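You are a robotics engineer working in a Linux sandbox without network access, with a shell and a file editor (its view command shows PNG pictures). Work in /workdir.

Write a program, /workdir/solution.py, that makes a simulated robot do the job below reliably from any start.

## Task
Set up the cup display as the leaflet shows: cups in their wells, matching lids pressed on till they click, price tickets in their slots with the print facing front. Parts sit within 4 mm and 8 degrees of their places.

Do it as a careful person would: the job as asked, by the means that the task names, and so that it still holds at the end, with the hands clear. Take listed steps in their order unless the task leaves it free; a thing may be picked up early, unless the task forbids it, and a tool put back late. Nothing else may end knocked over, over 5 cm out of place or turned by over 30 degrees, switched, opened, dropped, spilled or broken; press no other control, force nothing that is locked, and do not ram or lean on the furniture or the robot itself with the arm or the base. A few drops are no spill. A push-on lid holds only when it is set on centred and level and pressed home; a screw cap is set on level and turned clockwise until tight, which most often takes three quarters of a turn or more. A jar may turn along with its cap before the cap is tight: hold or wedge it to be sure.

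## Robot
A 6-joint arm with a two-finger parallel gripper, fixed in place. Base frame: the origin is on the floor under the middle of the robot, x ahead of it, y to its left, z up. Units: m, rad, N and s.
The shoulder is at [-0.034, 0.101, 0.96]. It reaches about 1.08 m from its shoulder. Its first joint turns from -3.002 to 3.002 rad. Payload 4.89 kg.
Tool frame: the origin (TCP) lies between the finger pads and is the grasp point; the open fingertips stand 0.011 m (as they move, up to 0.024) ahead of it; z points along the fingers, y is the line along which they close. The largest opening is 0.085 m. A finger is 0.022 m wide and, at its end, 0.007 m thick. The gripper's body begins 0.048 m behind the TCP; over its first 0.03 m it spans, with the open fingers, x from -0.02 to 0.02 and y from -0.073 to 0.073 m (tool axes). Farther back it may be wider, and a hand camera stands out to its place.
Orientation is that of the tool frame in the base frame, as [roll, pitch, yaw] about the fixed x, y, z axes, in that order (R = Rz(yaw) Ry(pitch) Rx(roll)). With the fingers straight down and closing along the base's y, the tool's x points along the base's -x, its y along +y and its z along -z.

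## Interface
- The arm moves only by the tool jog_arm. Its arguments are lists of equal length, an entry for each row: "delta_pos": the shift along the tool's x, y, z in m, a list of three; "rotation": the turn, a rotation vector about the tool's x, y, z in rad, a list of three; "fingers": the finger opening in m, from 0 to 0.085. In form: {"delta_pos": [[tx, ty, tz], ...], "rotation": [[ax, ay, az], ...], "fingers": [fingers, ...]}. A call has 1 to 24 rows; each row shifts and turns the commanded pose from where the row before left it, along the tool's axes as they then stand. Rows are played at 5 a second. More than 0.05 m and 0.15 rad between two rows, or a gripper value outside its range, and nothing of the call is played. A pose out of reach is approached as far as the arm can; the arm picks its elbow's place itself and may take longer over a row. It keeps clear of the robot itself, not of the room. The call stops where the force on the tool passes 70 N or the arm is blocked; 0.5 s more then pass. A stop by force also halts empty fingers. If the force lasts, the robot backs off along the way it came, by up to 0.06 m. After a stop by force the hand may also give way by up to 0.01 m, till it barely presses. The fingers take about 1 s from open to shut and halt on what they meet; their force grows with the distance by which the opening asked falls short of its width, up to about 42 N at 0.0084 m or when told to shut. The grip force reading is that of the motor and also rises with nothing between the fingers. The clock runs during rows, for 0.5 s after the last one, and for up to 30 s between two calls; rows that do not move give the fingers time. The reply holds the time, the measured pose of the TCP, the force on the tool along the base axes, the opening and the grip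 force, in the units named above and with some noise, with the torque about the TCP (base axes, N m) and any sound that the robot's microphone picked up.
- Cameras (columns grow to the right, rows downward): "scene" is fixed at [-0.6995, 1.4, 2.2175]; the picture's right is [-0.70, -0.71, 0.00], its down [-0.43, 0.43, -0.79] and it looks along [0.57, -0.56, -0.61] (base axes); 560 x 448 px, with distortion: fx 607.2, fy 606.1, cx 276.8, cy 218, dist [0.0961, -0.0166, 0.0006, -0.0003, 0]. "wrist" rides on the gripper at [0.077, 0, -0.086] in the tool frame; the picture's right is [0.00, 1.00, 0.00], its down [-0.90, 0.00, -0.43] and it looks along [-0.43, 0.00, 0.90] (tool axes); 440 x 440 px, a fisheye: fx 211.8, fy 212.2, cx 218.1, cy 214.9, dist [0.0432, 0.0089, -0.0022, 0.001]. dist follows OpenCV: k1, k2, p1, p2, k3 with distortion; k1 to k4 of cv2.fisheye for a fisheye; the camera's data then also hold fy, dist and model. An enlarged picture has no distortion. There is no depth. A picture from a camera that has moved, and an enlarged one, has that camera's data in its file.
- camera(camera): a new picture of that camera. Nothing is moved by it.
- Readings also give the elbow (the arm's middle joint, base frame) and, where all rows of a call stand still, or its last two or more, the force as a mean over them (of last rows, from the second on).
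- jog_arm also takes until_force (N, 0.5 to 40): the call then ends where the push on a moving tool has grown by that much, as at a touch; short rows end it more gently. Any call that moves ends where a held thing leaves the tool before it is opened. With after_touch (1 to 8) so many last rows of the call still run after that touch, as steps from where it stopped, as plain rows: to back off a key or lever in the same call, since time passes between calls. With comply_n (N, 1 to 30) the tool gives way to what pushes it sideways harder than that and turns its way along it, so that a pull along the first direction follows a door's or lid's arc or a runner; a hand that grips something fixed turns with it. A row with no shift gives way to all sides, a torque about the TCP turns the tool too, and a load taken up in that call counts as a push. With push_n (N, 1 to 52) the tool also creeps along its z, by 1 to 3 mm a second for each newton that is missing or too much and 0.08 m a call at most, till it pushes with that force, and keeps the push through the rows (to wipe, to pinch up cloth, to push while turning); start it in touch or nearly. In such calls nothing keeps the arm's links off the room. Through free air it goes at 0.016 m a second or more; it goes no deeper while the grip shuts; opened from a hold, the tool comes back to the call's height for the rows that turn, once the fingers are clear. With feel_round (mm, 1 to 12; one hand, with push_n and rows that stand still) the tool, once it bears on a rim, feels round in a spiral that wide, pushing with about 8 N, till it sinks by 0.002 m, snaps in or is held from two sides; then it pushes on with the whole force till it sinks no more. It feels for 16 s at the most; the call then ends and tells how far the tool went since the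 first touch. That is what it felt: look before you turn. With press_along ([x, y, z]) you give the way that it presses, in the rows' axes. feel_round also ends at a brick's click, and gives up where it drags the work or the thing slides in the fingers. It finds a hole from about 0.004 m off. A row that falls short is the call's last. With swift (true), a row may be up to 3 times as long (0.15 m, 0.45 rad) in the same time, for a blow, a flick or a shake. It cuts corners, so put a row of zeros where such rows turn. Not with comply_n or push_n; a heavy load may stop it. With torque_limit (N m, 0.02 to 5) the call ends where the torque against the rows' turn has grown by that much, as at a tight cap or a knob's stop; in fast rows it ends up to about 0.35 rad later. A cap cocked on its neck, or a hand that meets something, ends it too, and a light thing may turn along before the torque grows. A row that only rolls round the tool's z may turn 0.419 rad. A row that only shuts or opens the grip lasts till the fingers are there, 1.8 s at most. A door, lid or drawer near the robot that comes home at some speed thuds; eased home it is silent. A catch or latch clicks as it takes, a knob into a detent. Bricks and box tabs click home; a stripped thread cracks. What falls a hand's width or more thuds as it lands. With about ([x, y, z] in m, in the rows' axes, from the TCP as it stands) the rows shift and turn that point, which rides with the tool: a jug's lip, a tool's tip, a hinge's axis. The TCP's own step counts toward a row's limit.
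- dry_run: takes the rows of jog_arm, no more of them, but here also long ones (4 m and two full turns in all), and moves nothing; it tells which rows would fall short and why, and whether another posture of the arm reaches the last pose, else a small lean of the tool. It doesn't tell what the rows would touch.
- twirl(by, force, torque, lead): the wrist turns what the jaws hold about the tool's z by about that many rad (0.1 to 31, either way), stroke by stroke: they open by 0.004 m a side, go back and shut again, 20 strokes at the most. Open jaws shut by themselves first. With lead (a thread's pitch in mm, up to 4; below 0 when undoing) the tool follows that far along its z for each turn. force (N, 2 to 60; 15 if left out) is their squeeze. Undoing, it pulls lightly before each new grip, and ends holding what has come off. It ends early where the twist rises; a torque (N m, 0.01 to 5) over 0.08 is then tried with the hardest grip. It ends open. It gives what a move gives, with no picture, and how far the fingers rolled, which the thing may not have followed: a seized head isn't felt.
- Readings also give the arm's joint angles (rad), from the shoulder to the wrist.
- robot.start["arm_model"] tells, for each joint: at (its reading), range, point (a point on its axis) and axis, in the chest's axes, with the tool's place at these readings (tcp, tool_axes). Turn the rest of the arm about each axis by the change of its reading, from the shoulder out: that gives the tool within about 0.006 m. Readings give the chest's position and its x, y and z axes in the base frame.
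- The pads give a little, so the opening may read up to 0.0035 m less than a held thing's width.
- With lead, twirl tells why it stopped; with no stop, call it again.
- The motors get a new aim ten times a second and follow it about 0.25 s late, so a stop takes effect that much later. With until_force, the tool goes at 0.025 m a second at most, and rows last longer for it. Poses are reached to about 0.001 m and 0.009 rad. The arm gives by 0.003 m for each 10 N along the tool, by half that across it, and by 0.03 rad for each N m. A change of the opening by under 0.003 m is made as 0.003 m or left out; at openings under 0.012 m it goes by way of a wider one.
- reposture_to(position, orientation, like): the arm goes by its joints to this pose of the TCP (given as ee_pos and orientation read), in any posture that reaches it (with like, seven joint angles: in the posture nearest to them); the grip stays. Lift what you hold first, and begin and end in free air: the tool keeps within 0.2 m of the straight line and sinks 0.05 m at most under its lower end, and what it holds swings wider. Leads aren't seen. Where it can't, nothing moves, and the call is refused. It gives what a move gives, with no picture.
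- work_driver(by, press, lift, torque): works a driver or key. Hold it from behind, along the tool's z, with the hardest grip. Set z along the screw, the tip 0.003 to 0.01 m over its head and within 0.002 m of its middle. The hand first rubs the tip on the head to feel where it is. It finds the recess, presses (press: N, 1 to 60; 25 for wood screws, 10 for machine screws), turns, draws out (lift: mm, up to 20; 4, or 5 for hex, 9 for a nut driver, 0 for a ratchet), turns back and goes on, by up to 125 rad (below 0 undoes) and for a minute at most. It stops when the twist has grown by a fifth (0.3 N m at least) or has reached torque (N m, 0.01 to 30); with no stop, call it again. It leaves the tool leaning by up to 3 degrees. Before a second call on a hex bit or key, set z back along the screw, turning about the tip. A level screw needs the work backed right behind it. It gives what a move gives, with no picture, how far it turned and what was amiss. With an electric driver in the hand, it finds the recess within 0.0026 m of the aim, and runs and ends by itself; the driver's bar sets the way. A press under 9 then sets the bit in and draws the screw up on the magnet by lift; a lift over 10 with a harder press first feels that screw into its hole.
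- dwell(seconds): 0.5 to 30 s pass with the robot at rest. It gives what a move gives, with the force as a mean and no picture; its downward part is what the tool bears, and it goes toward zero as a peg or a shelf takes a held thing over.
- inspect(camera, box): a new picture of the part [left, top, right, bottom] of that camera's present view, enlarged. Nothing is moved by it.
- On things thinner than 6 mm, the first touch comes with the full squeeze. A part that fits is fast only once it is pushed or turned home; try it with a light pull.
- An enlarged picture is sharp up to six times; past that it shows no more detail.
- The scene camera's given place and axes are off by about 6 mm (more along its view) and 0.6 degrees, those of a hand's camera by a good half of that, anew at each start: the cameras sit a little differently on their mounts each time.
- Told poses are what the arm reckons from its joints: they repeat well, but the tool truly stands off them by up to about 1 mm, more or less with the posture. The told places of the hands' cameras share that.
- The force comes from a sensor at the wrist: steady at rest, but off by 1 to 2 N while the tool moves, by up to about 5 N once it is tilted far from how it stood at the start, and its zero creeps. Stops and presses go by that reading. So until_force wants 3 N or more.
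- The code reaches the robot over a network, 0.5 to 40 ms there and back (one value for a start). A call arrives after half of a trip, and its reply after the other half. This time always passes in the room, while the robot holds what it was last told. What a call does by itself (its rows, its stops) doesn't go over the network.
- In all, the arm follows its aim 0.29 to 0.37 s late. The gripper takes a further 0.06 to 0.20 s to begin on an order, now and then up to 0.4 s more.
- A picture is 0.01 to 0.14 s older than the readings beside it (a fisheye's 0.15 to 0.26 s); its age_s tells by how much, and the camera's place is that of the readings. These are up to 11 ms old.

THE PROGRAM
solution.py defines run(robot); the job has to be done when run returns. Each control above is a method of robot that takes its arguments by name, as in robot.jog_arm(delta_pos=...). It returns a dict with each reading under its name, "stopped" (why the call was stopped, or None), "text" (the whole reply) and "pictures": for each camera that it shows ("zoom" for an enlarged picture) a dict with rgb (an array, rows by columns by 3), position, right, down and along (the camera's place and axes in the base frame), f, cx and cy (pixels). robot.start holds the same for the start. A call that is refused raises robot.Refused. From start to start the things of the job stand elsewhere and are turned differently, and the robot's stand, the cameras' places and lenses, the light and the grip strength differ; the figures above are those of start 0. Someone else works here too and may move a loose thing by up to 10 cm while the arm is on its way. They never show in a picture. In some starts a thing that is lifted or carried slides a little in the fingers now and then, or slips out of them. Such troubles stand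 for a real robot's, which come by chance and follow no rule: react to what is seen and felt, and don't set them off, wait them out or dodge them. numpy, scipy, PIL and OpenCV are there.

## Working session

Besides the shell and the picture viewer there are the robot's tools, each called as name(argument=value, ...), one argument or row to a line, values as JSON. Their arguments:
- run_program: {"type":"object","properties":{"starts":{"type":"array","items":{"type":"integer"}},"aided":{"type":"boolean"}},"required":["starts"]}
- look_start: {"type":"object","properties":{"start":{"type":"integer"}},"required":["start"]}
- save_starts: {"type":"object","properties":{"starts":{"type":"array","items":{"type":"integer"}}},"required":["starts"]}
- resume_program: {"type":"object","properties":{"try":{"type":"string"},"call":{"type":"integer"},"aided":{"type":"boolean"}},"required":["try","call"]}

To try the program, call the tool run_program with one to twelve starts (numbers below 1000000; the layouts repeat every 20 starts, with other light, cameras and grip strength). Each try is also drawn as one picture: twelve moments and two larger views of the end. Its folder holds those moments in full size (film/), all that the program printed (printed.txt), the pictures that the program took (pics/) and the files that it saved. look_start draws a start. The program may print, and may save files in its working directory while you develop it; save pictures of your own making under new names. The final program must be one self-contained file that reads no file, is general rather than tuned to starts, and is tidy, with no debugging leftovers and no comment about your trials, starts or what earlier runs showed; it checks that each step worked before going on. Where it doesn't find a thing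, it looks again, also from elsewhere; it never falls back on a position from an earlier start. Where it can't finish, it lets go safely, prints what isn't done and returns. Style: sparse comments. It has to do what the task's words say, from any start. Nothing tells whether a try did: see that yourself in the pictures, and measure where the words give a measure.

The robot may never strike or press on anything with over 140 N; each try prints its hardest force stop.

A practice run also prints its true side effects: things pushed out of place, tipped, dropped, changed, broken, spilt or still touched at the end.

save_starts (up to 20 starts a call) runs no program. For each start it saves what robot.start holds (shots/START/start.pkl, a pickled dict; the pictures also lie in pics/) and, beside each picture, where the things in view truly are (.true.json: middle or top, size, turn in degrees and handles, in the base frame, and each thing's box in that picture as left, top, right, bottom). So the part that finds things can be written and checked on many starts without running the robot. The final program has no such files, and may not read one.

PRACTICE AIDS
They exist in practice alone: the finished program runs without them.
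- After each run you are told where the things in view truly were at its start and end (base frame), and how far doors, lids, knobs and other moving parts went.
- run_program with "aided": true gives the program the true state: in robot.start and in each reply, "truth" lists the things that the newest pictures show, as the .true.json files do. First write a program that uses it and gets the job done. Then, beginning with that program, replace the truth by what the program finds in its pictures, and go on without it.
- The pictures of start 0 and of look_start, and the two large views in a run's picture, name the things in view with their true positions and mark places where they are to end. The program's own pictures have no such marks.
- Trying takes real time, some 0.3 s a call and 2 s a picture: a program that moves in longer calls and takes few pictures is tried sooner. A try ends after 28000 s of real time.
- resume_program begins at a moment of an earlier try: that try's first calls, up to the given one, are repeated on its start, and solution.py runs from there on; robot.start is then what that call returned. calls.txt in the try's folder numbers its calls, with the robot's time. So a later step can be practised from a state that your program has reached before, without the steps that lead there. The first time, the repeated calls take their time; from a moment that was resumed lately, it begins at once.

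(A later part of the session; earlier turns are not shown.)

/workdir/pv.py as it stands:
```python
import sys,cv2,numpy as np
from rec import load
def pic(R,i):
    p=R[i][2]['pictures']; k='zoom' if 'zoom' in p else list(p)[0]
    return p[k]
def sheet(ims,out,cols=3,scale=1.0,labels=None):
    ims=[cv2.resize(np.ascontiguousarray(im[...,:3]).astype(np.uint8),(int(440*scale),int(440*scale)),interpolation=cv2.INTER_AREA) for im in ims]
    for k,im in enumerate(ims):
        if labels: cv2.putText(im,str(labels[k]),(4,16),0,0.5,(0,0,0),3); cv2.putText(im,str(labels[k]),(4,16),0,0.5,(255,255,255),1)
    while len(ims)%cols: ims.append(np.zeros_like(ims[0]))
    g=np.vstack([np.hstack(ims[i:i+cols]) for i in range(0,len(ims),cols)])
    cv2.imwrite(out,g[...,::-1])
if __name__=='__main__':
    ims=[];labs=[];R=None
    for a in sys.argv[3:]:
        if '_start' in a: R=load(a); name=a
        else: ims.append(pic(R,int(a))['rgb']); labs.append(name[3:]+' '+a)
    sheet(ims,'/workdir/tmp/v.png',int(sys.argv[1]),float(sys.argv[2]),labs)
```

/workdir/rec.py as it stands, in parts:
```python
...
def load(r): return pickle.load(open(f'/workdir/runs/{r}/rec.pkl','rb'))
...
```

```bash
cd /workdir && cat src/d_job.py src/z_debug.py dev.py
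```

```text
@dataclass
class Block:
    """An obstacle: a rounded oblong standing on the board."""
    pose: Pose
    half: tuple
    radius: float
    top: float

    def distance(self, points):
        local = abs(self.pose.inverse(points)[..., :2]) - self.half
        return np.linalg.norm(np.maximum(local, 0), axis=-1) + np.minimum(local.max(-1), 0) - self.radius


SEARCH = [(0, 0), (0, 0), (1, 0), (-1, 0), (0, 1), (0, -1), (1.4, 1.4), (-1.4, -1.4), (1.4, -1.4), (-1.4, 1.4)]


class Job:
    def __init__(self, robot):
        self.robot, self.arm = robot, Arm(robot)
        self.lens = View(robot.start["pictures"]["wrist"])
        self.camera_in_hand = self.arm.pose.inverse @ self.lens.told
        self.mount, self.wood_hue = np.zeros(6), 37.0
        self.stand = None
        self.cups, self.lids, self.tickets = ([Part(kind, i) for i in range(6)] for kind in ("cup", "lid", "ticket"))
        self.parts = self.cups + self.lids + self.tickets
        self.clutter = []
        self.held = self.in_hand = None

    @property
    def board(self):
        return USUAL_BOARD_HEIGHT if self.stand is None else self.stand.p[2]

    def place_of(self, part):
        if part.kind == "ticket":
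            return self.stand @ upright([SLOT_X, row_y(part.index), LOWER_TIER - SLOT_DEPTH + part.height / 2])
        cup = self.cups[part.index]
        if part.kind == "cup":
            return self.stand @ upright([0, row_y(part.index), UPPER_TIER - WELL_DEPTH + cup.height / 2])
        rim = cup.pose(UP * cup.height / 2)
        return Pose(np.r_[rim[:2], self.place_of(cup).p[2] + cup.height / 2 + LID_ABOVE_RIM - LID_HEIGHT / 2], self.stand.R)

    # Room to move

    def blocks(self, skip=None):
        blocks = [Block(self.stand @ upright([(a + b) / 2, 0, 0]), ((b - a) / 2, HALF_LENGTH), 0, self.board + top)
                  for a, b, top in ((FRONT, STEP_X, LOWER_TIER), (STEP_X, BACK, UPPER_TIER))]
        for part in self.parts:
            if part.pose is None or part is skip or part is self.held:
                continue
            points = part.pose(part.points)
            if part.kind != "ticket" and abs(part.pose.R[2, 2]) > 0.98:
                blocks.append(Block(upright(part.pose.p), (0, 0), part.radius, points[:, 2].max()))
            else:
                centre, size, angle = cv2.minAreaRect(points[:, :2].astype(np.float32))
                blocks.append(Block(upright([*centre, 0], np.radians(angle)), np.array(size) / 2, 0, points[:, 2].max()))
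        return blocks + self.clutter

    def clearance(self, hand, opening, blocks):
        """The least sideways room between the hand and the blocks as it comes down to this pose."""
        points = hand(hand_cloud(opening))
        near = (block for block in blocks if block.distance(hand.p) < 0.2)
        return min([0.05] + [block.distance(points[points[:, 2] < block.top + 0.003]).min(initial=1) for block in near])

    def travel(self, goal, fingers=None, rest=2):
        """Goes up, across above everything near the way, and down to the goal."""
        start = self.arm.aim
        cloud = hand_cloud(self.arm.opening if fingers is None else min(fingers, self.arm.opening))[::3]
        if self.held:
            cloud = np.vstack([cloud, self.in_hand(self.held.points)])
        way = [between(start, goal, share) for share in np.linspace(0, 1, 12)]
        hanging = max(-(cloud @ pose.R[2]).min() for pose in way)
        line = np.array([pose.p for pose in way])
        tops = [block.top for block in self.blocks() if block.distance(line).min() < 0.11] if self.stand else []
        height = max(tops + [self.board + 0.03]) + hanging + 0.012
        if np.linalg.norm((goal.p - start.p)[:2]) < 0.004 and np.allclose(goal.R, start.R, atol=0.05):
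            height = 0
        raised = [pose.shifted(UP * max(height - pose.p[2], 0)) for pose in (start, goal)]
        if fingers is not None and raised[0].p[2] > start.p[2] + 0.002:
            stop = self.arm.move(raised[0], step=0.03)
        else:
            stop = None
        stop = stop or self.arm.move(*raised, goal, fingers=fingers, rest=rest, step=0.035 if self.held else 0.045)
        if stop:
            raise Trouble(f"the way was cut short: {stop}")

    # Looking

    def view_of(self, picture):
        return View(picture, self.mount, self.arm.pose, self.arm.opening, self.wood_hue)

    def zoom(self, point, half):
        """An enlarged picture from the hand's camera, reaching this far round the point."""
        local = (self.arm.pose @ self.camera_in_hand).inverse(point)
        middle = self.lens.project_local(local)
        reach = np.arctan(half / np.linalg.norm(local)) * self.lens.focal[0] * 1.05
        middle = np.clip(middle, reach, self.lens.size - reach)
        box = np.clip(np.r_[middle - reach, middle + reach], 0, np.tile(self.lens.size, 2))
        return self.view_of(self.robot.inspect(camera="wrist", box=[int(round(v)) for v in box])["pictures"]["zoom"])

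    def look(self, point, half, yaw=0.0, distance=0.3, slant=0.4, lean=0.25, fingers=WIDE_OPEN):
        """Takes the camera this far from the point, looking along yaw and slanting from the vertical."""
        bearing = np.arctan2(point[1], point[0])
        for share in np.linspace(0, 1, 7):
            heading = yaw + share * wrap(bearing - yaw)
            axes = hand_axes(heading, lean + 0.3 * share)
            sight = hand_axes(heading, slant + 0.3 * share)[:, 2]
            hand = Pose(point - sight * distance - axes @ self.camera_in_hand.p, axes)
            if self.arm.reaches(hand):
                self.travel(hand, fingers)
                return self.zoom(point, half)
        raise Trouble("a place to look from is out of reach")

    def cover(self, view, skip=None):
        """Where the hand and the known parts stand in the picture; with a part to skip, only those before it."""
        depth = np.inf if skip is None else np.linalg.norm(skip.pose.p - view.camera.p)
        solids = [part.pose(part.points) for part in self.parts if part is not skip and part.pose is not None
                  and np.linalg.norm(part.pose.p - view.camera.p) < depth and (part.pose.p - view.camera.p) @ view.camera.R[:, 2] > 0.05]
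        return view.hand_mask | view.silhouette(*solids, grow=4)

    def find_stand(self):
        """Finds the stand in a wide picture, from one place after another."""
        wells = [cup.index for cup in self.cups if not cup.placed]
        for x, y in ((0.60, 0.05), (0.66, 0.3), (0.66, -0.2), (0.45, 0.05), (0.45, 0.4), (0.45, -0.35)):
            self.travel(Pose(np.array([x, y, self.board + 0.34]), hand_axes(0, 0.25)), WIDE_OPEN)
            view = self.view_of(self.robot.camera(camera="wrist")["pictures"]["wrist"])
            stand = spot_stand(view, self.board, wells)
            if stand is not None:
                return stand
        raise Trouble("the stand was not found")

    def tile(self, x, y):
        return self.look(self.stand([x, y, 0]), 0.19, wrap(2 * self.stand.yaw) / 2, distance=0.33)

    def survey(self):
        """Finds the stand, calibrates the hand's camera on it, and finds the parts round it."""
        self.stand = self.find_stand()
        front = wrap(2 * self.stand.yaw) / 2
        tiles = [self.tile(-0.06, y) for y in (-0.32, 0, 0.32)]
        views = [self.look(self.stand([-0.02, y, UPPER_TIER]), 0.11, front + side * np.pi / 2, 0.24, 0.3 + lean, lean)
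                 for y, side, lean in ((0.1, 1, 0.3), (-0.08, 1, 0.0), (-0.1, -1, 0.3), (0.08, -1, 0.0))]
        self.stand, self.mount, support = fit_stand(views + tiles[1:2], self.stand, self.mount, (14, 9, 5, 3, 2), True)
        if support < 0.45:
            raise Trouble("the hand's camera could not be calibrated on the stand")
        wood = tiles[1].sample(tiles[1].rgb, tiles[1].project(self.stand(corners([FRONT - 0.02], np.linspace(-0.15, 0.15, 30), [0]))))
        hue = cv2.cvtColor(np.median(wood, 0)[None, None] / 255, cv2.COLOR_RGB2HSV)[0, 0, 0]
        self.wood_hue = float(np.clip(hue, 30, 44))
        tiles = [View(tile.picture, self.mount, tile.hand, tile.opening, self.wood_hue) for tile in tiles]
        for part in self.parts:
            self.recognise(part, tiles)
        for tile in tiles:
            self.note_clutter(tile)

    def strays(self, view, index, skip=None):
        """The blobs of a colour that no known part accounts for."""
        known = [part.pose(part.points) for part in self.parts if part is not skip and part.pose is not None
                 and (part.pose.p - view.camera.p) @ view.camera.R[:, 2] > 0.04
                 and (part.index == index or abs(wrap(np.radians(HUES[part.index] - HUES[index]))) < 0.6)]
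        scale = view.scale(view.on_level(view.size / 2, self.board))
        covered = view.silhouette(*known, grow=int(scale * 0.003) + 1)
        return [blob for blob in view.blobs(index, 50e-6 * scale ** 2) if (blob & ~covered).sum() > 0.3 * blob.sum()]

    def note_clutter(self, view):
        """Coloured things that are no known part become obstacles."""
        self.clutter = [block for block in self.clutter
                        if not view.inside(view.project(block.pose.p), block.radius * view.scale(block.pose.p))]
        for index in range(6):
            for blob in self.strays(view, index):
                points = view.on_level(cv2.findNonZero(blob)[:, 0].astype(float), self.board + 0.03)
                centre, radius = cv2.minEnclosingCircle(points[:, :2].astype(np.float32))
                if 0.012 < radius < 0.06 and blob.sum() > 3e-4 * view.scale(points[0]) ** 2:
                    self.clutter.append(Block(upright([*centre, self.board + 0.03]), (0, 0), radius + 0.008, self.board + 0.062))

    def resting_poses(self, part):
        if part.kind == "ticket":
            return [upright(UP * (self.board + RACK_FLOOR + part.height / 2), self.stand.yaw + a)
                    for a in np.radians(np.arange(-90, 90, 10))]
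        return [upright(UP * (self.board + part.height / 2))]

    def recognise(self, part, views, least=0.5):
        """Looks for the part among the stray blobs of its colour."""
        part.floor = self.board + RACK_TOP if part.kind == "ticket" else -np.inf
        best, best_score = None, least
        for view in views:
            for blob in self.strays(view, part.index, part):
                reach = blob_extent(blob)
                middle = np.array(cv2.minEnclosingCircle(cv2.findNonZero(blob))[0])
                poses = [centred_on(view, part, Pose(view.on_level(middle, pose.p[2]), pose.R), reach)
                         for pose in self.resting_poses(part)]
                costs = misfit(view, part, poses, reach)
                if costs.min() > 1.3:
                    continue
                pixels = np.clip(0.003 * view.scale(poses[0].p), 3, 10)
                fit = fit_outline(part, poses[costs.argmin()], [view], (0.005, 0.005, 0.0004, 0.002, 0.002, 0.1),
                                  reaches=(pixels, pixels * 0.7, 2.5, 2, 2))
                score = fit.support + 0.35 - 0.7 * misfit(view, part, [fit.pose], reach)[0]
                if score > best_score and fit.shown > 0.25:
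                    best, best_score = (fit, view), score
        if best is None:
            return False
        part.pose = best[0].pose
        if part.kind == "ticket":
            self.read_print(part, best[1])
        return True

    def read_print(self, part, view):
        """Turns a ticket's frame so that its print is on the -x side, where the view shows one of its faces."""
        eye = unit(part.pose.inverse(view.camera.p))
        if abs(eye[0]) > 0.2:
            face = part.pose(corners([np.sign(eye[0]) * TICKET[0] / 2], np.linspace(-0.016, 0.016, 15),
                                     np.linspace(0.001, 0.013, 7)))
            printed = (view.sample((view.labels != part.index).astype(np.uint8), view.project(face)) > 0).mean() > 0.4
            if printed != (eye[0] < 0):
                part.pose = part.pose @ upright(np.zeros(3), np.pi)

    def search(self, part):
        """Looks for a part that is not where it was: first round its last place, then all over the table."""
        spots = [(-0.06, y) for y in (-0.32, 0, 0.32)] + [(x, y) for x in (0.12, -0.2) for y in (-0.45, -0.15, 0.15, 0.45)]
        if part.pose is not None:
            last = self.stand.inverse(part.pose.p)[:2]
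            spots = [last] + sorted(spots, key=lambda spot: np.linalg.norm(spot - last))
        for spot in spots:
            try:
                view = self.tile(*spot)
            except Trouble:
                continue
            found = self.recognise(part, [view])
            self.note_clutter(view)
            if found:
                return
        part.pose = None
        raise Trouble("it was not found")

    def check_stand(self, view):
        """Makes sure that the stand is still where it was."""
        wells = [cup.index for cup in self.cups if not cup.placed]
        local, at, normals, found = match_stand(view, self.stand, 5, wells, self.cover(view))
        errors = abs(((view.project(self.stand(local)) - at) * normals).sum(1)) / view.scale(self.stand(local.mean(0)))
        return len(local) < 12 or (found & (errors < 0.0008)).mean() > 0.4

    # Picking

    def grasp_at(self, part, yaw, lean):
        """The hand's pose for taking an upright part."""
        axes = hand_axes(yaw, lean)
        depth = {"cup": 0.017, "lid": LID_HEIGHT - 0.002, "ticket": 0.008}[part.kind]
        depth = (depth - 0.009 * abs(np.sin(lean)) * (part.kind == "lid")) / np.cos(lean)
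        return Pose(part.pose(UP * part.height / 2) - axes[:, 2] * (tip_reach(part.width) - depth), axes)

    def plan_grasp(self, part):
        """The grasp with room round the fingers that needs the least turning and leaning."""
        blocks, wanted = self.blocks(part), wrap(self.stand.yaw - np.pi / 2)
        if part.kind == "ticket":
            yaws = [wrap(part.pose.yaw + side * np.pi / 2) for side in (-1, 1)]
        else:
            yaws = wrap(wanted + np.radians(np.arange(0, 360, 10)))
        best, best_cost = None, np.inf
        for lean in (0, 0.1, 0.2, 0.3, 0.45):
            for yaw in yaws:
                hand = self.grasp_at(part, yaw, lean)
                cost = 0.3 * abs(wrap(yaw - wanted)) + 5 * lean + 0.3 * (abs(yaw) > 1.8)
                if cost < best_cost and self.arm.reaches(hand) and self.arm.reaches(hand.shifted(UP * 0.075)):
                    room = self.clearance(hand, part.width + 0.014, blocks)
                    cost += 150 * max(0.01 - room, 0) + 1000 * max(0.002 - room, 0)
                    if cost < best_cost:
                        best, best_cost = (yaw, lean), cost
        if best is None:
            raise Trouble("it is out of reach")
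        return best

    def confirm(self, part, view):
        """Measures a resting part in a close view; says whether it is there."""
        spread = (0.004, 0.004, 0.0004, 0.002, 0.002, 0.002)
        axes = np.eye(3)
        if part.kind == "ticket":
            spread, axes = (0.003, 0.003, 0.0004, 0.003, 0.05, 0.05), part.pose.R
        fit = fit_outline(part, part.pose, [view], spread, axes, hidden=[self.cover(view, part)], reaches=(9, 6, 4, 2.5, 2))
        if fit.support > 0.5 and self.coloured(part, fit.pose, view):
            part.pose = fit.pose
            return True
        return False

    def coloured(self, part, pose, view):
        """Whether the picture has the part's colour where the part would be."""
        points = pose(part.points)
        points[:, 2] = np.maximum(points[:, 2], part.floor)
        shape = (view.silhouette(points) & ~view.hand_mask) > 0
        return shape.sum() > 30 and view.region(part.index)[shape].mean() > 0.35

    def pick(self, part):
        spare = 0.012 if part.kind == "ticket" else 0.014
        for _ in range(5):
            if part.pose is None:
                self.search(part)
            plan = self.plan_grasp(part)
            hand = self.grasp_at(part, *plan)
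            rise = 0.075 if part.kind == "lid" else 0.045
            self.travel(hand.shifted(UP * rise), part.width + 0.03)
            view = self.zoom(part.pose.p, 0.045 if part.kind == "ticket" else 0.075)
            if not (self.confirm(part, view) or self.recognise(part, [view]) and self.confirm(part, view)):
                self.search(part)
                continue
            if part.kind != "ticket":
                self.note_clutter(view)
            moved = np.linalg.norm(self.grasp_at(part, *plan).p - hand.p) > 0.006
            if part.kind == "ticket":
                plan = self.plan_grasp(part)
            hand = self.grasp_at(part, *plan)
            if moved or self.clearance(hand, part.width + spare, self.blocks(part)) < 0.003 \
                    and not np.allclose(self.plan_grasp(part), plan):
                continue
            self.arm.move(hand.shifted(UP * (rise - 0.015)), fingers=part.width + spare, step=0.01)
            if self.arm.move(hand, step=0.005, until_force=5):
                self.arm.move(self.arm.aim.shifted(UP * rise))
                continue
            if np.linalg.norm(self.arm.pose.p - hand.p) > 0.0009:
                self.arm.move(hand, rest=1)
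            self.arm.grip(max(part.width - 0.008, 0), rows=4)
            if abs(self.arm.opening - part.width) < (0.001 if part.kind == "ticket" else 0.003):
                self.take_up(part)
                return
            self.arm.grip(part.width + spare)
            self.arm.move(self.arm.aim.shifted(UP * rise))
        raise Trouble("it could not be taken")

    def take_up(self, part):
        """Notes how the part lies in the hand, centred and squared between the fingers."""
        relative = self.arm.pose.inverse @ part.pose
        axis = unit(relative.R[:, 2] * [1, 0, 1])
        side = np.array([0, np.sign(relative.R[1, 0]) if part.kind == "ticket" else 1.0, 0])
        self.held, part.floor = part, -np.inf
        self.in_hand = Pose(relative.p * [1, 0, 1], np.stack([side, np.cross(axis, side), axis], 1))

    # Placing

    def hand_for(self, pose):
        return pose @ self.in_hand.inverse

    def weigh_grip(self):
        """Measures how the held part lies in the hand now."""
        part, hand = self.held, self.arm.pose
        part.pose = hand @ self.in_hand
        if abs(self.arm.opening - part.width) > (0.0012 if part.kind == "ticket" else 0.005):
            raise Trouble("it has left the fingers")
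        view = self.zoom(part.pose.p, 0.05)
        hidden = [view.hand_mask]
        if part.kind == "ticket":
            gap = part.pose(corners((-0.0012, 0.0012), (-0.05, 0.05), (-0.02, 0.03)))
            hidden = [view.hand_mask & ~view.silhouette(gap)]
        fit = fit_outline(part, part.pose, [view], (0.001, 0.0007, 0.0007, 0.01, 0.015, 0.005), hand.R, hidden=hidden)
        loose = fit_outline(part, part.pose, [view], (0.005, 0.0007, 0.005, 0.02, 0.2, 0.005), hand.R, hidden=hidden,
                            reaches=(16, 12, 8, 5, 3, 2, 2))
        if loose.support > fit.support + 0.08:
            fit = loose
        if fit.support > 0.4:
            self.in_hand, part.pose = hand.inverse @ fit.pose, fit.pose
        return view

    def sink(self, goal, depth, force):
        """Lowers the held part from this far above its place; gives how far short of it the part stopped."""
        if self.arm.move_exactly(self.hand_for(goal.shifted(UP * depth))):
            raise Trouble("it has left the fingers")
        self.arm.feel(-UP * (depth + 0.003), force)
        return (self.arm.pose @ self.in_hand).p[2] - goal.p[2]

    def let_go(self, rise=0.04):
        part = self.held
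        part.pose = self.arm.pose @ self.in_hand
        self.arm.grip(part.width + (0.0045 if part.kind == "ticket" else 0.012))
        self.held = None
        self.arm.move(self.arm.aim.shifted(UP * rise), step=0.012, rest=2)

    def insert(self, part):
        goal = self.place_of(part)
        depth, force, scale, slack = {"cup": (WELL_DEPTH, 3, (0.0012, 0.0012), 0.002),
                                      "lid": (LID_HEIGHT - LID_ABOVE_RIM, 3, (0.001, 0.001), 0.002),
                                      "ticket": (SLOT_DEPTH, 4, (0.0005, 0.0008), 0.003)}[part.kind]
        self.travel(self.hand_for(goal.shifted(UP * (depth + 0.014))))
        for offset in SEARCH:
            view = self.weigh_grip()
            if not self.check_stand(view):
                raise Trouble("the stand has moved")
            aim = goal.shifted(self.stand.R @ np.r_[np.multiply(offset, scale), 0])
            if self.sink(aim, depth + 0.003, force) < slack:
                break
            self.arm.move(self.hand_for(goal.shifted(UP * (depth + 0.008))), step=0.01, rest=2)
        else:
            raise Trouble("it does not go in")
        self.arm.sounds.clear()
        if part.kind == "lid":
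            before = self.arm.aim
            self.arm.feel(-UP * 0.009, 16, step=0.0015)
            self.arm.move(before.shifted(-UP * 0.001), rest=1, free=False)
        self.let_go()

    def seated(self, part, view):
        """Whether the picture shows the part in its place."""
        goal = self.place_of(part)
        part.floor = self.board + {"cup": UPPER_TIER, "lid": 0, "ticket": LOWER_TIER}[part.kind]
        part.pose = goal
        spread = (0.001, 0.001, 0.001, 0.01, 0.05, 0.02) if part.kind == "ticket" else (0.002, 0.002, 0.001, 0.02, 0.02, 0.002)
        fit = fit_outline(part, goal, [view], spread, goal.R, hidden=[self.cover(view, part)], reaches=(10, 7, 4, 2.5, 2))
        error = goal.twist_to(fit.pose)
        good = (fit.support > 0.45 and self.coloured(part, fit.pose, view) and np.linalg.norm(error[:3]) < 0.003
                and np.linalg.norm(error[3:]) < np.radians(6))
        if good:
            part.pose = fit.pose
        return good

    def install(self, part):
        self.pick(part)
        self.insert(part)
        part.placed = self.seated(part, self.zoom(self.place_of(part).p, 0.045))
        if part.kind == "lid" and part.placed and not self.arm.sounds:
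            print(part.name, "no snap")
            top = part.pose(UP * LID_HEIGHT / 2)
            hand = Pose(top + UP * (tip_reach(0.02) + 0.004), hand_axes(self.stand.yaw - np.pi / 2))
            self.travel(hand.shifted(UP * 0.015), 0.02)
            self.arm.move(hand, step=0.01)
            self.arm.feel(-UP * 0.018, 22)
            print("  top press", self.arm.reply["contact_force"], self.arm.sounds)
            self.arm.move(hand.shifted(UP * 0.03), step=0.012, rest=1)
        if not part.placed:
            raise Trouble("it does not sit in its place")

    def work(self):
        self.survey()
        for group in (self.cups, self.lids, self.tickets):
            for part in reversed(group):
                for _ in range(2):
                    try:
                        self.install(part)
                        break
                    except Trouble as trouble:
                        print(f"{part.name}: {trouble}")
                        if self.held:
                            self.let_go()
                        self.tile(*self.stand.inverse(part.pose.p)[:2] if part.pose else (0, 0))
        self.travel(Pose(self.stand([-0.15, 0, 0.25]), hand_axes(0)), WIDE_OPEN)


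def run(robot):
    job = Job(robot)
    job.work()
    missing = [part.name for part in job.parts if not part.placed]
    print("Not done: " + ", ".join(missing) if missing else "The display is set up.")


import pickle as _pk, time as _tm, os as _os
np.set_printoptions(precision=2, suppress=True, linewidth=200)
_REC = []
class _Rec:
    def __init__(s, r): s._r = r; s.start = r.start; s.Refused = r.Refused; _REC.append(('start', {}, dict(r.start)))
    def __getattr__(s, n):
        f = getattr(s._r, n)
        def g(**kw):
            rep = f(**kw); _REC.append((n, kw, dict(rep)))
            if rep.get('stopped') and 'as much as was asked' not in rep['stopped'] or rep.get('heard'):
                print('   !', len(_REC) - 1, rep.get('t'), rep.get('ee_pos'), rep.get('stopped'), rep.get('heard'))
            return rep
        return g
def _wrap(cls, name, fmt):
    f = getattr(cls, name)
    def g(self, *a, **k):
        pre = (self.in_hand, self.stand)
        r = f(self, *a, **k)
        try: print('  [%d %.0fs] %s' % (len(_REC) - 1, self.arm.reply['t'], name), fmt(self, r, pre, *a))
        except Exception as e: print('  logerr', name, e)
        return r
    setattr(cls, name, g)
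_FITS = []
_fo = fit_outline
def fit_outline(*a, **k):
    f = _fo(*a, **k); _FITS.append(f); return f
def _tw(a, b): t = a.twist_to(b); return '%s %s' % (t[:3] * 1e3, np.degrees(t[3:]).round(1))
def _ps(p): return None if p is None else '%s %s' % (p.p * 1e3, np.degrees(turn_vector(p.R)).round(1))
_wrap(Job, 'survey', lambda s, r, pre: '%s mount %s hue %.1f\n' % (_ps(s.stand), s.mount * 1e3, s.wood_hue) + ' '.join('%s:%s' % (p.name[0] + p.kind[0], None if p.pose is None else (p.pose.p[:2] * 1e3).round().astype(int)) for p in s.parts) + ' clutter %s' % [((b.pose.p[:2] * 1e3).round().tolist(), round(b.radius * 1e3)) for b in s.clutter])
_wrap(Job, 'confirm', lambda s, r, pre, p, v: '%s %s sup %.2f %s' % (p.name, r, _FITS[-1].support, _ps(_FITS[-1].pose)))
_wrap(Job, 'search', lambda s, r, pre, p: '%s %s' % (p.name, _ps(p.pose)))
_wrap(Job, 'pick', lambda s, r, pre, p: '%s w %.4f f %.0f yaw %.0f in_hand %s' % (p.name, s.arm.opening, s.arm.reply['finger_force'], np.degrees(heading_of(s.arm.pose.R)[0]), _ps(s.in_hand)))
_wrap(Job, 'weigh_grip', lambda s, r, pre: 'w %.4f sup %s change %s' % (s.arm.opening, [round(float(f.support), 2) for f in _FITS[-2:]], _tw(pre[0], s.in_hand)))
_wrap(Job, 'sink', lambda s, r, pre, g, *a: 'short %.1f off %s F %s' % (r * 1e3, ((s.arm.pose @ s.in_hand).p - g.p)[:2] * 1e3, s.arm.reply['contact_force']))
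_wrap(Job, 'seated', lambda s, r, pre, p, v: '%s %s sup %.2f %s' % (p.name, r, _FITS[-1].support, _tw(s.place_of(p), _FITS[-1].pose)))
_run = run
def run(robot):
    t = _tm.process_time()
    try: _run(_Rec(robot))
    finally:
        print('cpu %.1f s' % (_tm.process_time() - t))
        if not _os.environ.get('REPLAY'): _pk.dump(_REC, open('rec.pkl', 'wb'))
import re,glob,os,importlib,sys,numpy as np,cv2
from rec import load
from pv import pic,sheet
src=''.join(open(f).read() for f in sorted(glob.glob('/workdir/src/[a-y]_*.py')))
exec(compile(src,'sol','exec'),globals())
np.set_printoptions(precision=2,suppress=True,linewidth=200)
def log(run):
    f=f'/workdir/runs/{run}/log.txt'
    return open(f if os.path.exists(f) else f'/workdir/runs/{run}/printed.txt').read().splitlines()
def nums(s): return np.array(s.split(),float)
def calib(run):
    for l in log(run):
        m=re.search(r'survey \[(.*?)\] \[(.*?)\] mount \[(.*?)\] hue (\S+)',l)
        if m: return Pose(nums(m.group(1))/1e3,turn(np.radians(nums(m.group(2))))),nums(m.group(3))/1e3,float(m.group(4))
def hand_at(R,i):
    r=R[i][2]
    while 'ee_pos' not in r: i-=1; r=R[i][2]
    return Pose(np.array(r['ee_pos']),Rotation.from_euler('xyz',r['orientation']).as_matrix()),r['opening']
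def view_at(R,i,cal):
    h,o=hand_at(R,i); return View(pic(R,i),cal[1],h,o,cal[2])
def held(run,kind='ticket'):
    out=[];last=None
    for l in log(run):
        m=re.search(r'pick (\w+) (\w+) .* in_hand \[(.*?)\] \[(.*?)\]',l)
        if m: last=(Part(m.group(2),COLOURS.index(m.group(1))),Pose(nums(m.group(3))/1e3,turn(np.radians(nums(m.group(4))))))
        m=re.search(r'\[(\d+) \d+s\] weigh_grip',l)
        if m and last:
            if last[0].kind==kind: out.append((int(m.group(1)),)+last)
            last=None
    return out
def runs(pat): return [os.path.basename(d) for d in sorted(glob.glob('/workdir/runs/'+pat))]
```

View /workdir/start0/pics/000_scene.png

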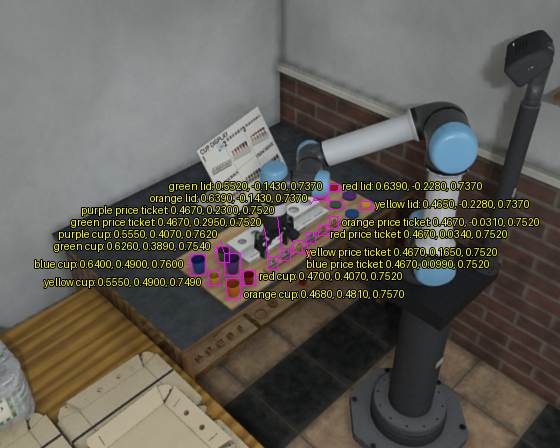

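```bash
cd /workdir && cat rec.py pv.py exp_base.py e1.py && ls runs && ls runs/009_start10 && sed -n 1,60p runs/009_start10/printed.txt | cut -c1-220
```

```text
import pickle,sys,numpy as np
def load(r): return pickle.load(open(f'/workdir/runs/{r}/rec.pkl','rb'))
def show(R,a,b):
    for i in range(a,min(b,len(R))):
        n,kw,rep=R[i]
        if n=='jog_arm':
            d=np.array(kw['delta_pos']).sum(0)*1e3
            o={k:v for k,v in kw.items() if k not in('delta_pos','rotation','fingers')}
            print(i,'t%.1f'%rep['t'],'rows',len(kw['delta_pos']),'d',d.round(1),'f%.4f'%kw['fingers'][-1],o,'->',(np.array(rep['ee_pos'])*1e3).round(1),'F',rep['contact_force'],'T',rep['wrist_torque'],'w',rep['opening'],rep['finger_force'],(rep['stopped'] or '')[:60],rep.get('heard') or '')
        else: print(i,n,kw)
if __name__=='__main__':
    R=load(sys.argv[1])
    for a,b in zip(sys.argv[2::2],sys.argv[3::2]): show(R,int(a),int(b)); print()
import sys,cv2,numpy as np
from rec import load
def pic(R,i):
    p=R[i][2]['pictures']; k='zoom' if 'zoom' in p else list(p)[0]
    return p[k]
def sheet(ims,out,cols=3,scale=1.0,labels=None):
    ims=[cv2.resize(np.ascontiguousarray(im[...,:3]).astype(np.uint8),(int(440*scale),int(440*scale)),interpolation=cv2.INTER_AREA) for im in ims]
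    for k,im in enumerate(ims):
        if labels: cv2.putText(im,str(labels[k]),(4,16),0,0.5,(0,0,0),3); cv2.putText(im,str(labels[k]),(4,16),0,0.5,(255,255,255),1)
    while len(ims)%cols: ims.append(np.zeros_like(ims[0]))
    g=np.vstack([np.hstack(ims[i:i+cols]) for i in range(0,len(ims),cols)])
    cv2.imwrite(out,g[...,::-1])
if __name__=='__main__':
    ims=[];labs=[];R=None
    for a in sys.argv[3:]:
        if '_start' in a: R=load(a); name=a
        else: ims.append(pic(R,int(a))['rgb']); labs.append(name[3:]+' '+a)
    sheet(ims,'/workdir/tmp/v.png',int(sys.argv[1]),float(sys.argv[2]),labs)

import pickle as _pk
np.set_printoptions(precision=2, suppress=True, linewidth=200)
_REC = []
class _Rec:
    def __init__(s, r, src):
        s._r = r; s.Refused = r.Refused
        old = _pk.load(open(f'/workdir/runs/{src}/rec.pkl', 'rb'))[0][2]
        s.first = old
        s.start = dict(r.start); _REC.append(('start', {}, dict(old)))
    def __getattr__(s, n):
        f = getattr(s._r, n)
        def g(**kw):
            rep = f(**kw); _REC.append((n, kw, dict(rep))); return rep
        return g
def setup(robot, src, stand, mount, placed='cl'):
    rob = _Rec(robot, src)
    now = rob.start; rob.start = rob.first
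    job = Job(rob)
    job.arm.reply = now if 'ee_pos' in now else rob.dwell(seconds=0.5); job.arm.aim = job.arm.pose; job.arm.fingers = job.arm.opening
    job.stand = Pose(np.array(stand[:3]) / 1e3, turn(np.radians(stand[3:]))); job.mount = np.array(mount) / 1e3
    for p in job.parts:
        if p.kind[0] in placed: p.pose = job.place_of(p); p.placed = True
    return job
def say(job, tag=''):
    r = job.arm.reply; print(tag, np.array(r['ee_pos']) * 1e3, r['contact_force'], r['opening'], r['finger_force'], (r['stopped'] or '')[:50], r.get('heard') or '')
def run(robot):
    try: experiment(robot)
    finally: _pk.dump(_REC, open('rec.pkl', 'wb'))
def experiment(robot):
    job = setup(robot, '008_start1', [721.63,131.85,733.55,0,0,-0.1], [-0.32,-0.55,-0.67,3.24,-0.13,8.94], 'clt')
    arm = job.arm
    p = np.array([0.600, 0.179, 0.7335])
    job.look(p, 0.05, 0, 0.2, 0.4, 0.0)
    hand = Pose(p + UP * (tip_reach(0.054) + 0.003), hand_axes(0))
    job.travel(hand.shifted(UP * 0.04), 0.054); job.zoom(p, 0.05)
    arm.move(hand, step=0.01); say(job)
    arm.feel(-UP * 0.008, 3, step=0.001); say(job, 'touch')
    arm.move(arm.pose.shifted(UP * 0.0008), rest=2); say(job)
    for w in (0.048, 0.0435, 0.040, 0.036, 0.0):
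        arm.grip(w); say(job, w)
    job.zoom(p, 0.05)
    arm.move(arm.aim.shifted(UP * 0.02), step=0.01, rest=2); say(job); job.zoom(p + UP * 0.02, 0.05)
    arm.move(arm.aim.shifted(-UP * 0.0195), step=0.01, rest=2); arm.grip(0.054); say(job)
    arm.move(arm.aim.shifted(UP * 0.05), rest=2); job.zoom(p, 0.05)
002_start1
003_start1
004_start1
005_start1
006_start1
007_start1
008_start1
008_start2
009_start10
009_start11
009_start12
009_start13
009_start15
009_start3
009_start4
009_start5
009_start6
009_start7
009_start8
009_start9
010_start10
011_start1
calls.txt
film
film.png
pics
printed.txt
rec.pkl
solution.py
  [17 25s] survey [620.8  -16.92 733.37] [0.1 0.1 0. ] mount [ 0.88 -0.41 -1.93  3.22  4.57 -2.27] hue 40.1
yc:[545 331] rc:[470 258] gc:[640 258] oc:[470 340] bc:[640 341] pc:[555 258] yl:[ 466 -377] rl:[ 639 -377] gl:[ 553 -292] ol:[ 639 -292] bl:[ 466 -291] pl:[ 542 -397] yt:None rt:[ 467 -115] gt:[467 146] ot:[ 467 -180] b
  [19 29s] confirm purple cup True sup 0.78 [555.16 257.03 763.73] [0.  0.  0.5]
  [22 34s] pick purple cup w 0.0538 f 37 yaw -90 in_hand [-0.11  0.   33.37] [-127.2 -127.2    0.2]
  [24 38s] weigh_grip w 0.0538 sup [0.77, 0.78] change [ 0.5   0.67 -0.82] [ 0.3 -0.2 -0. ]
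  [28 44s] sink short 1.1 off [ 0.15 -0.85] F [0.0, -0.1, 0.7]
  [31 47s] seated purple cup True sup 0.81 [-0.33 -1.27  0.7 ] [ 0.6  0.1 -0. ]
  [33 51s] confirm blue cup True sup 0.87 [640.15 340.26 761.19] [ 0.   0.  -0.8]
  [36 56s] pick blue cup w 0.0506 f 37 yaw -90 in_hand [ 0.22 -0.   31.21] [-127.2 -127.2    0.2]
  [38 61s] weigh_grip w 0.0506 sup [0.79, 0.78] change [ 0.71  0.65 -0.86] [ 0.2 -0.2 -0. ]
  [42 67s] sink short 1.1 off [-0.35  0.27] F [-0.1, -0.4, 1.1]
  [45 71s] seated blue cup True sup 0.82 [-0.76 -0.7   0.81] [ 0.6  0.3 -0. ]
  [47 74s] confirm orange cup True sup 0.84 [470.04 340.18 758.76] [ 0.  -0.  -0.2]
  [50 80s] pick orange cup w 0.0477 f 37 yaw -90 in_hand [ 0.14  0.   30.34] [-127.2 -127.2    0.2]
  [52 84s] weigh_grip w 0.0477 sup [0.8, 0.8] change [ 0.49  0.44 -0.54] [ 0.1 -0.3 -0. ]
  [54 88s] sink short 0.5 off [ 0.39 -0.59] F [-0.3, -0.1, 0.4]
  [57 91s] seated orange cup True sup 0.81 [ 0.29 -0.66  0.06] [ 0.4  0.3 -0. ]
  [59 94s] confirm green cup True sup 0.85 [640.12 257.24 755.62] [ 0.   0.  -0.8]
  [62 99s] pick green cup w 0.0435 f 37 yaw -90 in_hand [ 0.34  0.   27.48] [-127.3 -127.3    0. ]
  [64 103s] weigh_grip w 0.0435 sup [0.83, 0.81] change [ 0.65  0.77 -0.39] [-0.3 -0.3  0. ]
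  [67 108s] sink short 0.7 off [ 0.35 -0.06] F [0.1, 0.1, 0.6]
  [70 111s] seated green cup True sup 0.83 [ 0.44 -0.74  0.24] [ 0.6 -0.3 -0. ]
  [72 114s] confirm red cup True sup 0.87 [470.14 257.02 753.16] [0.  0.  0.7]
  [75 119s] pick red cup w 0.0397 f 37 yaw -90 in_hand [ 0.43 -0.   24.54] [-127.3 -127.3    0. ]
  [77 122s] weigh_grip w 0.0397 sup [0.8, 0.83] change [ 0.99  0.91 -0.81] [-0.4 -0.3  0. ]
  [79 126s] sink short 1.2 off [0.22 0.46] F [-0.1, -0.4, 0.9]
  [82 129s] seated red cup True sup 0.84 [-0.01 -0.61  0.33] [ 0.4 -0.2 -0. ]
  [84 132s] confirm yellow cup True sup 0.80 [545.06 330.18 750.7 ] [ 0.  -0.  -0.1]
  [87 137s] pick yellow cup w 0.0355 f 36 yaw -90 in_hand [-0.52  0.   23.29] [-127.3 -127.3    0. ]
  [89 140s] weigh_grip w 0.0355 sup [0.84, 0.81] change [ 0.28  0.78 -0.66] [-0.1 -0.6  0. ]
  [91 144s] sink short 0.5 off [-0.21  0.13] F [0.2, 0.1, 1.1]
  [94 147s] seated yellow cup True sup 0.84 [-0.36  0.02 -0.32] [ 0.3 -0.1 -0. ]
  [97 153s] confirm purple lid True sup 1.00 [ 541.58 -397.5   737.7 ] [-0.  0.  0.]
  [100 159s] pick purple lid w 0.0589 f 37 yaw -70 in_hand [-0.13 -0.   16.3 ] [127.2 127.2   0.1]
  [102 162s] weigh_grip w 0.0589 sup [0.98, 0.98] change [ 0.3   1.03 -0.05] [-0.3 -0.4 -0. ]
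  [104 166s] sink short 0.0 off [-0.2 -0.2] F [-0.2, -0.1, 1.3]
   ! 105 167.6 [0.6203, -0.1885, 0.8291] None snap
  [109 172s] seated purple lid True sup 0.99 [-0.22 -0.1  -0.92] [-0.2  0.1 -0. ]
  [111 174s] confirm blue lid True sup 0.97 [ 465.2  -292.73  737.59] [-0.   0.  -0.3]
  [114 181s] pick blue lid w 0.0563 f 37 yaw -90 in_hand [ 0.71 -0.   16.81] [-127.2 -127.2    0.1]
  [116 184s] weigh_grip w 0.0563 sup [0.98, 0.99] change [0.07 0.9  0.15] [ 0.  -0.5 -0. ]
  [120 189s] sink short -0.3 off [-0.11 -0.26] F [0.2, -0.2, 1.4]
   ! 121 191.2 [0.6199, -0.1208, 0.8254] stopped in row 6: the force on the tool changed by as much as was asked; the commanded pose now lies on the row's line, as far along as the tool got snap
  [125 196s] seated blue lid True sup 0.96 [ 0.01  0.7  -1.36] [-0.4  0.1  0. ]
  [127 199s] confirm orange lid True sup 0.97 [ 639.8  -292.34  737.66] [-0.  -0.   0.2]
  [130 205s] pick orange lid w 0.0531 f 36 yaw -30 in_hand [-0.41 -0.   17.84] [127.2 127.2   0.2]
  [132 209s] weigh_grip w 0.0531 sup [0.97, 0.97] change [0.6  1.1  0.05] [ 0.1 -0.6  0. ]
  [134 212s] sink short -0.7 off [0.69 0.13] F [0.0, -0.4, 1.6]
   ! 135 214.1 [0.6215, -0.0518, 0.8208] None snap
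  [139 219s] seated orange lid True sup 0.99 [ 1.    1.17 -1.57] [-0.3  0.1  0. ]
  [141 221s] confirm green lid True sup 0.96 [ 552.4  -292.59  737.63] [-0.   0.   0.1]
  [144 228s] pick green lid w 0.0496 f 37 yaw -90 in_hand [ 0.55 -0.   18.67] [-127.2 -127.2    0.1]
  [146 232s] weigh_grip w 0.0496 sup [0.99, 0.99] change [ 0.29  0.84 -0.09] [ 0.  -0.4  0. ]
  [148 235s] sink short -0.4 off [-0.24  0.23] F [-0.7, -0.4, 1.3]
   ! 149 236.6 [0.6207, 0.0148, 0.8162] stopped in row 6: the force on the tool changed by as much as was asked; the commanded pose now lies on the row's line, as far along as the tool got snap
  [153 241s] seated green lid True sup 0.93 [-0.15  0.11 -1.45] [-0.4 -0.  -0. ]
  [155 244s] confirm red lid True sup 0.94 [ 639.96 -377.26  737.53] [ 0.  0. -0.]
  [158 251s] pick red lid w 0.0448 f 37 yaw -100 in_hand [ 0.05 -0.   18.97] [127.2 127.2   0.1]
  [160 256s] weigh_grip w 0.0448 sup [0.98, 0.98] change [-0.49  0.64 -0.22] [-0.1 -0.5 -0. ]
  [162 259s] sink short 0.1 off [0.09 0.25] F [0.1, -0.5, 1.5]
```

```bash
cd /workdir && python3 - <<'E'
from rec import load
R=load('009_start10')
print([ (i,r[0]) for i,r in enumerate(R) if r[0]!='jog_arm'][:14])
E
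grep -n "ticket" runs/009_start10/printed.txt | cut -c1-200 | head -30; python3 pv.py 4 0.8 009_start10 3 5 7 9 11 13 15 17
```

```text
[(0, 'start'), (2, 'camera'), (4, 'inspect'), (6, 'inspect'), (8, 'inspect'), (10, 'inspect'), (12, 'inspect'), (15, 'inspect'), (17, 'inspect'), (19, 'inspect'), (24, 'inspect'), (31, 'inspect'), (33, 'inspect'), (38, 'inspect')]
69:  [183 292s] confirm purple ticket True sup 1.00 [467.11  80.59 753.22] [ 0.   0.4 -0.1]
70:  [187 298s] pick purple ticket w 0.0019 f 32 yaw -90 in_hand [-0.95 -0.   33.79] [-127.2 -127.2    0.2]
72:purple ticket: the way was cut short: stopped in row 6: the held thing left the tool; the commanded pose is now the measured one
73:  [194 311s] confirm purple ticket False sup 0.00 [487.64  15.95 848.41] [ 0.1  0.1 -0.1]
74:  [198 316s] search purple ticket [467.04  80.1  753.33] [-0.  -0.  -0.5]
75:  [200 321s] confirm purple ticket True sup 0.88 [466.78  79.68 753.14] [ 0.   0.4 -0.2]
76:  [203 326s] pick purple ticket w 0.0019 f 31 yaw -90 in_hand [ 0.37 -0.   33.96] [127.2 127.2   0.1]
81:  [218 345s] seated purple ticket True sup 0.98 [ 0.24  0.2  -0.3 ] [ 0.1 -0.1  0.3]
82:  [221 349s] confirm blue ticket True sup 0.88 [467.28 -50.15 753.21] [0.1 0.1 0.1]
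83:  [224 354s] pick blue ticket w 0.0019 f 32 yaw -90 in_hand [-0.22  0.   33.69] [127.2 127.2   0.1]
86:  [231 364s] seated blue ticket False sup 0.39 [-0.38 -0.38  0.11] [ 0.   2.3 -0.1]
87:blue ticket: it does not sit in its place
88:  [236 374s] confirm blue ticket False sup 0.35 [ 549.87 -119.88  756.41] [ 0.1  3.8 -0.2]
89:  [236 374s] confirm blue ticket True sup 0.81 [ 552.15 -119.8   753.37] [ 0.   2.8 -0.1]
90:  [239 380s] pick blue ticket w 0.0019 f 32 yaw -90 in_hand [-0.43  0.   33.32] [-127.2 -127.2    0.1]
97:  [256 399s] seated blue ticket True sup 1.00 [ 0.15 -0.04 -0.29] [ 0.2  0.2 -0.2]
98:  [259 402s] confirm orange ticket True sup 1.00 [ 467.22 -180.59  753.19] [ 0.1  0.3 -0.1]
99:  [262 407s] pick orange ticket w 0.0019 f 31 yaw -90 in_hand [ 0.38  0.   33.91] [-127.2 -127.2    0.2]
102:  [271 420s] seated orange ticket True sup 1.00 [ 0.11  0.56 -0.4 ] [0.  0.2 0.2]
103:  [274 424s] confirm green ticket True sup 1.00 [467.14 145.48 753.17] [0.1 0.2 0.1]
104:  [277 429s] pick green ticket w 0.0019 f 31 yaw -90 in_hand [ 0.18  0.   33.93] [-127.2 -127.2    0.2]
119:  [309 467s] seated green ticket False sup 0.41 [-0.45 -0.27  0.31] [0.  3.4 1. ]
120:green ticket: it does not sit in its place
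121:  [314 476s] confirm green ticket False sup 0.39 [551.53  17.58 756.54] [0.1 0.4 3.9]
122:  [317 482s] search green ticket [555.11  17.4  753.38] [0.  0.  0.3]
123:  [319 486s] confirm green ticket True sup 0.65 [553.92  16.03 753.4 ] [-0.   2.5  0.3]
124:  [322 491s] pick green ticket w 0.0019 f 32 yaw -90 in_hand [-0.21  0.   33.29] [127.2 127.2   0.3]
126:green ticket: the stand has moved
127:  [330 504s] confirm red ticket True sup 1.00 [ 467.24 -115.41  753.16] [0.1 0.2 0. ]
128:  [333 509s] pick red ticket w 0.0019 f 32 yaw -90 in_hand [ 0.47  0.   34.23] [-127.1 -127.1    0.4]Traceback (most recent call last):
  File "/workdir/pv.py", line 17, in <module>
    else: ims.append(pic(R,int(a))['rgb']); labs.append(name[3:]+' '+a)
                     ~~~^^^^^^^^^^
  File "/workdir/pv.py", line 4, in pic
    p=R[i][2]['pictures']; k='zoom' if 'zoom' in p else list(p)[0]
                                                        ~~~~~~~^^^
IndexError: list index out of range
```

```bash
cd /workdir && python3 pv.py 4 0.8 009_start10 2 4 6 8 10 12 19 24 31 97 102 109 183 200 218 231
```

```text
(no output)
```

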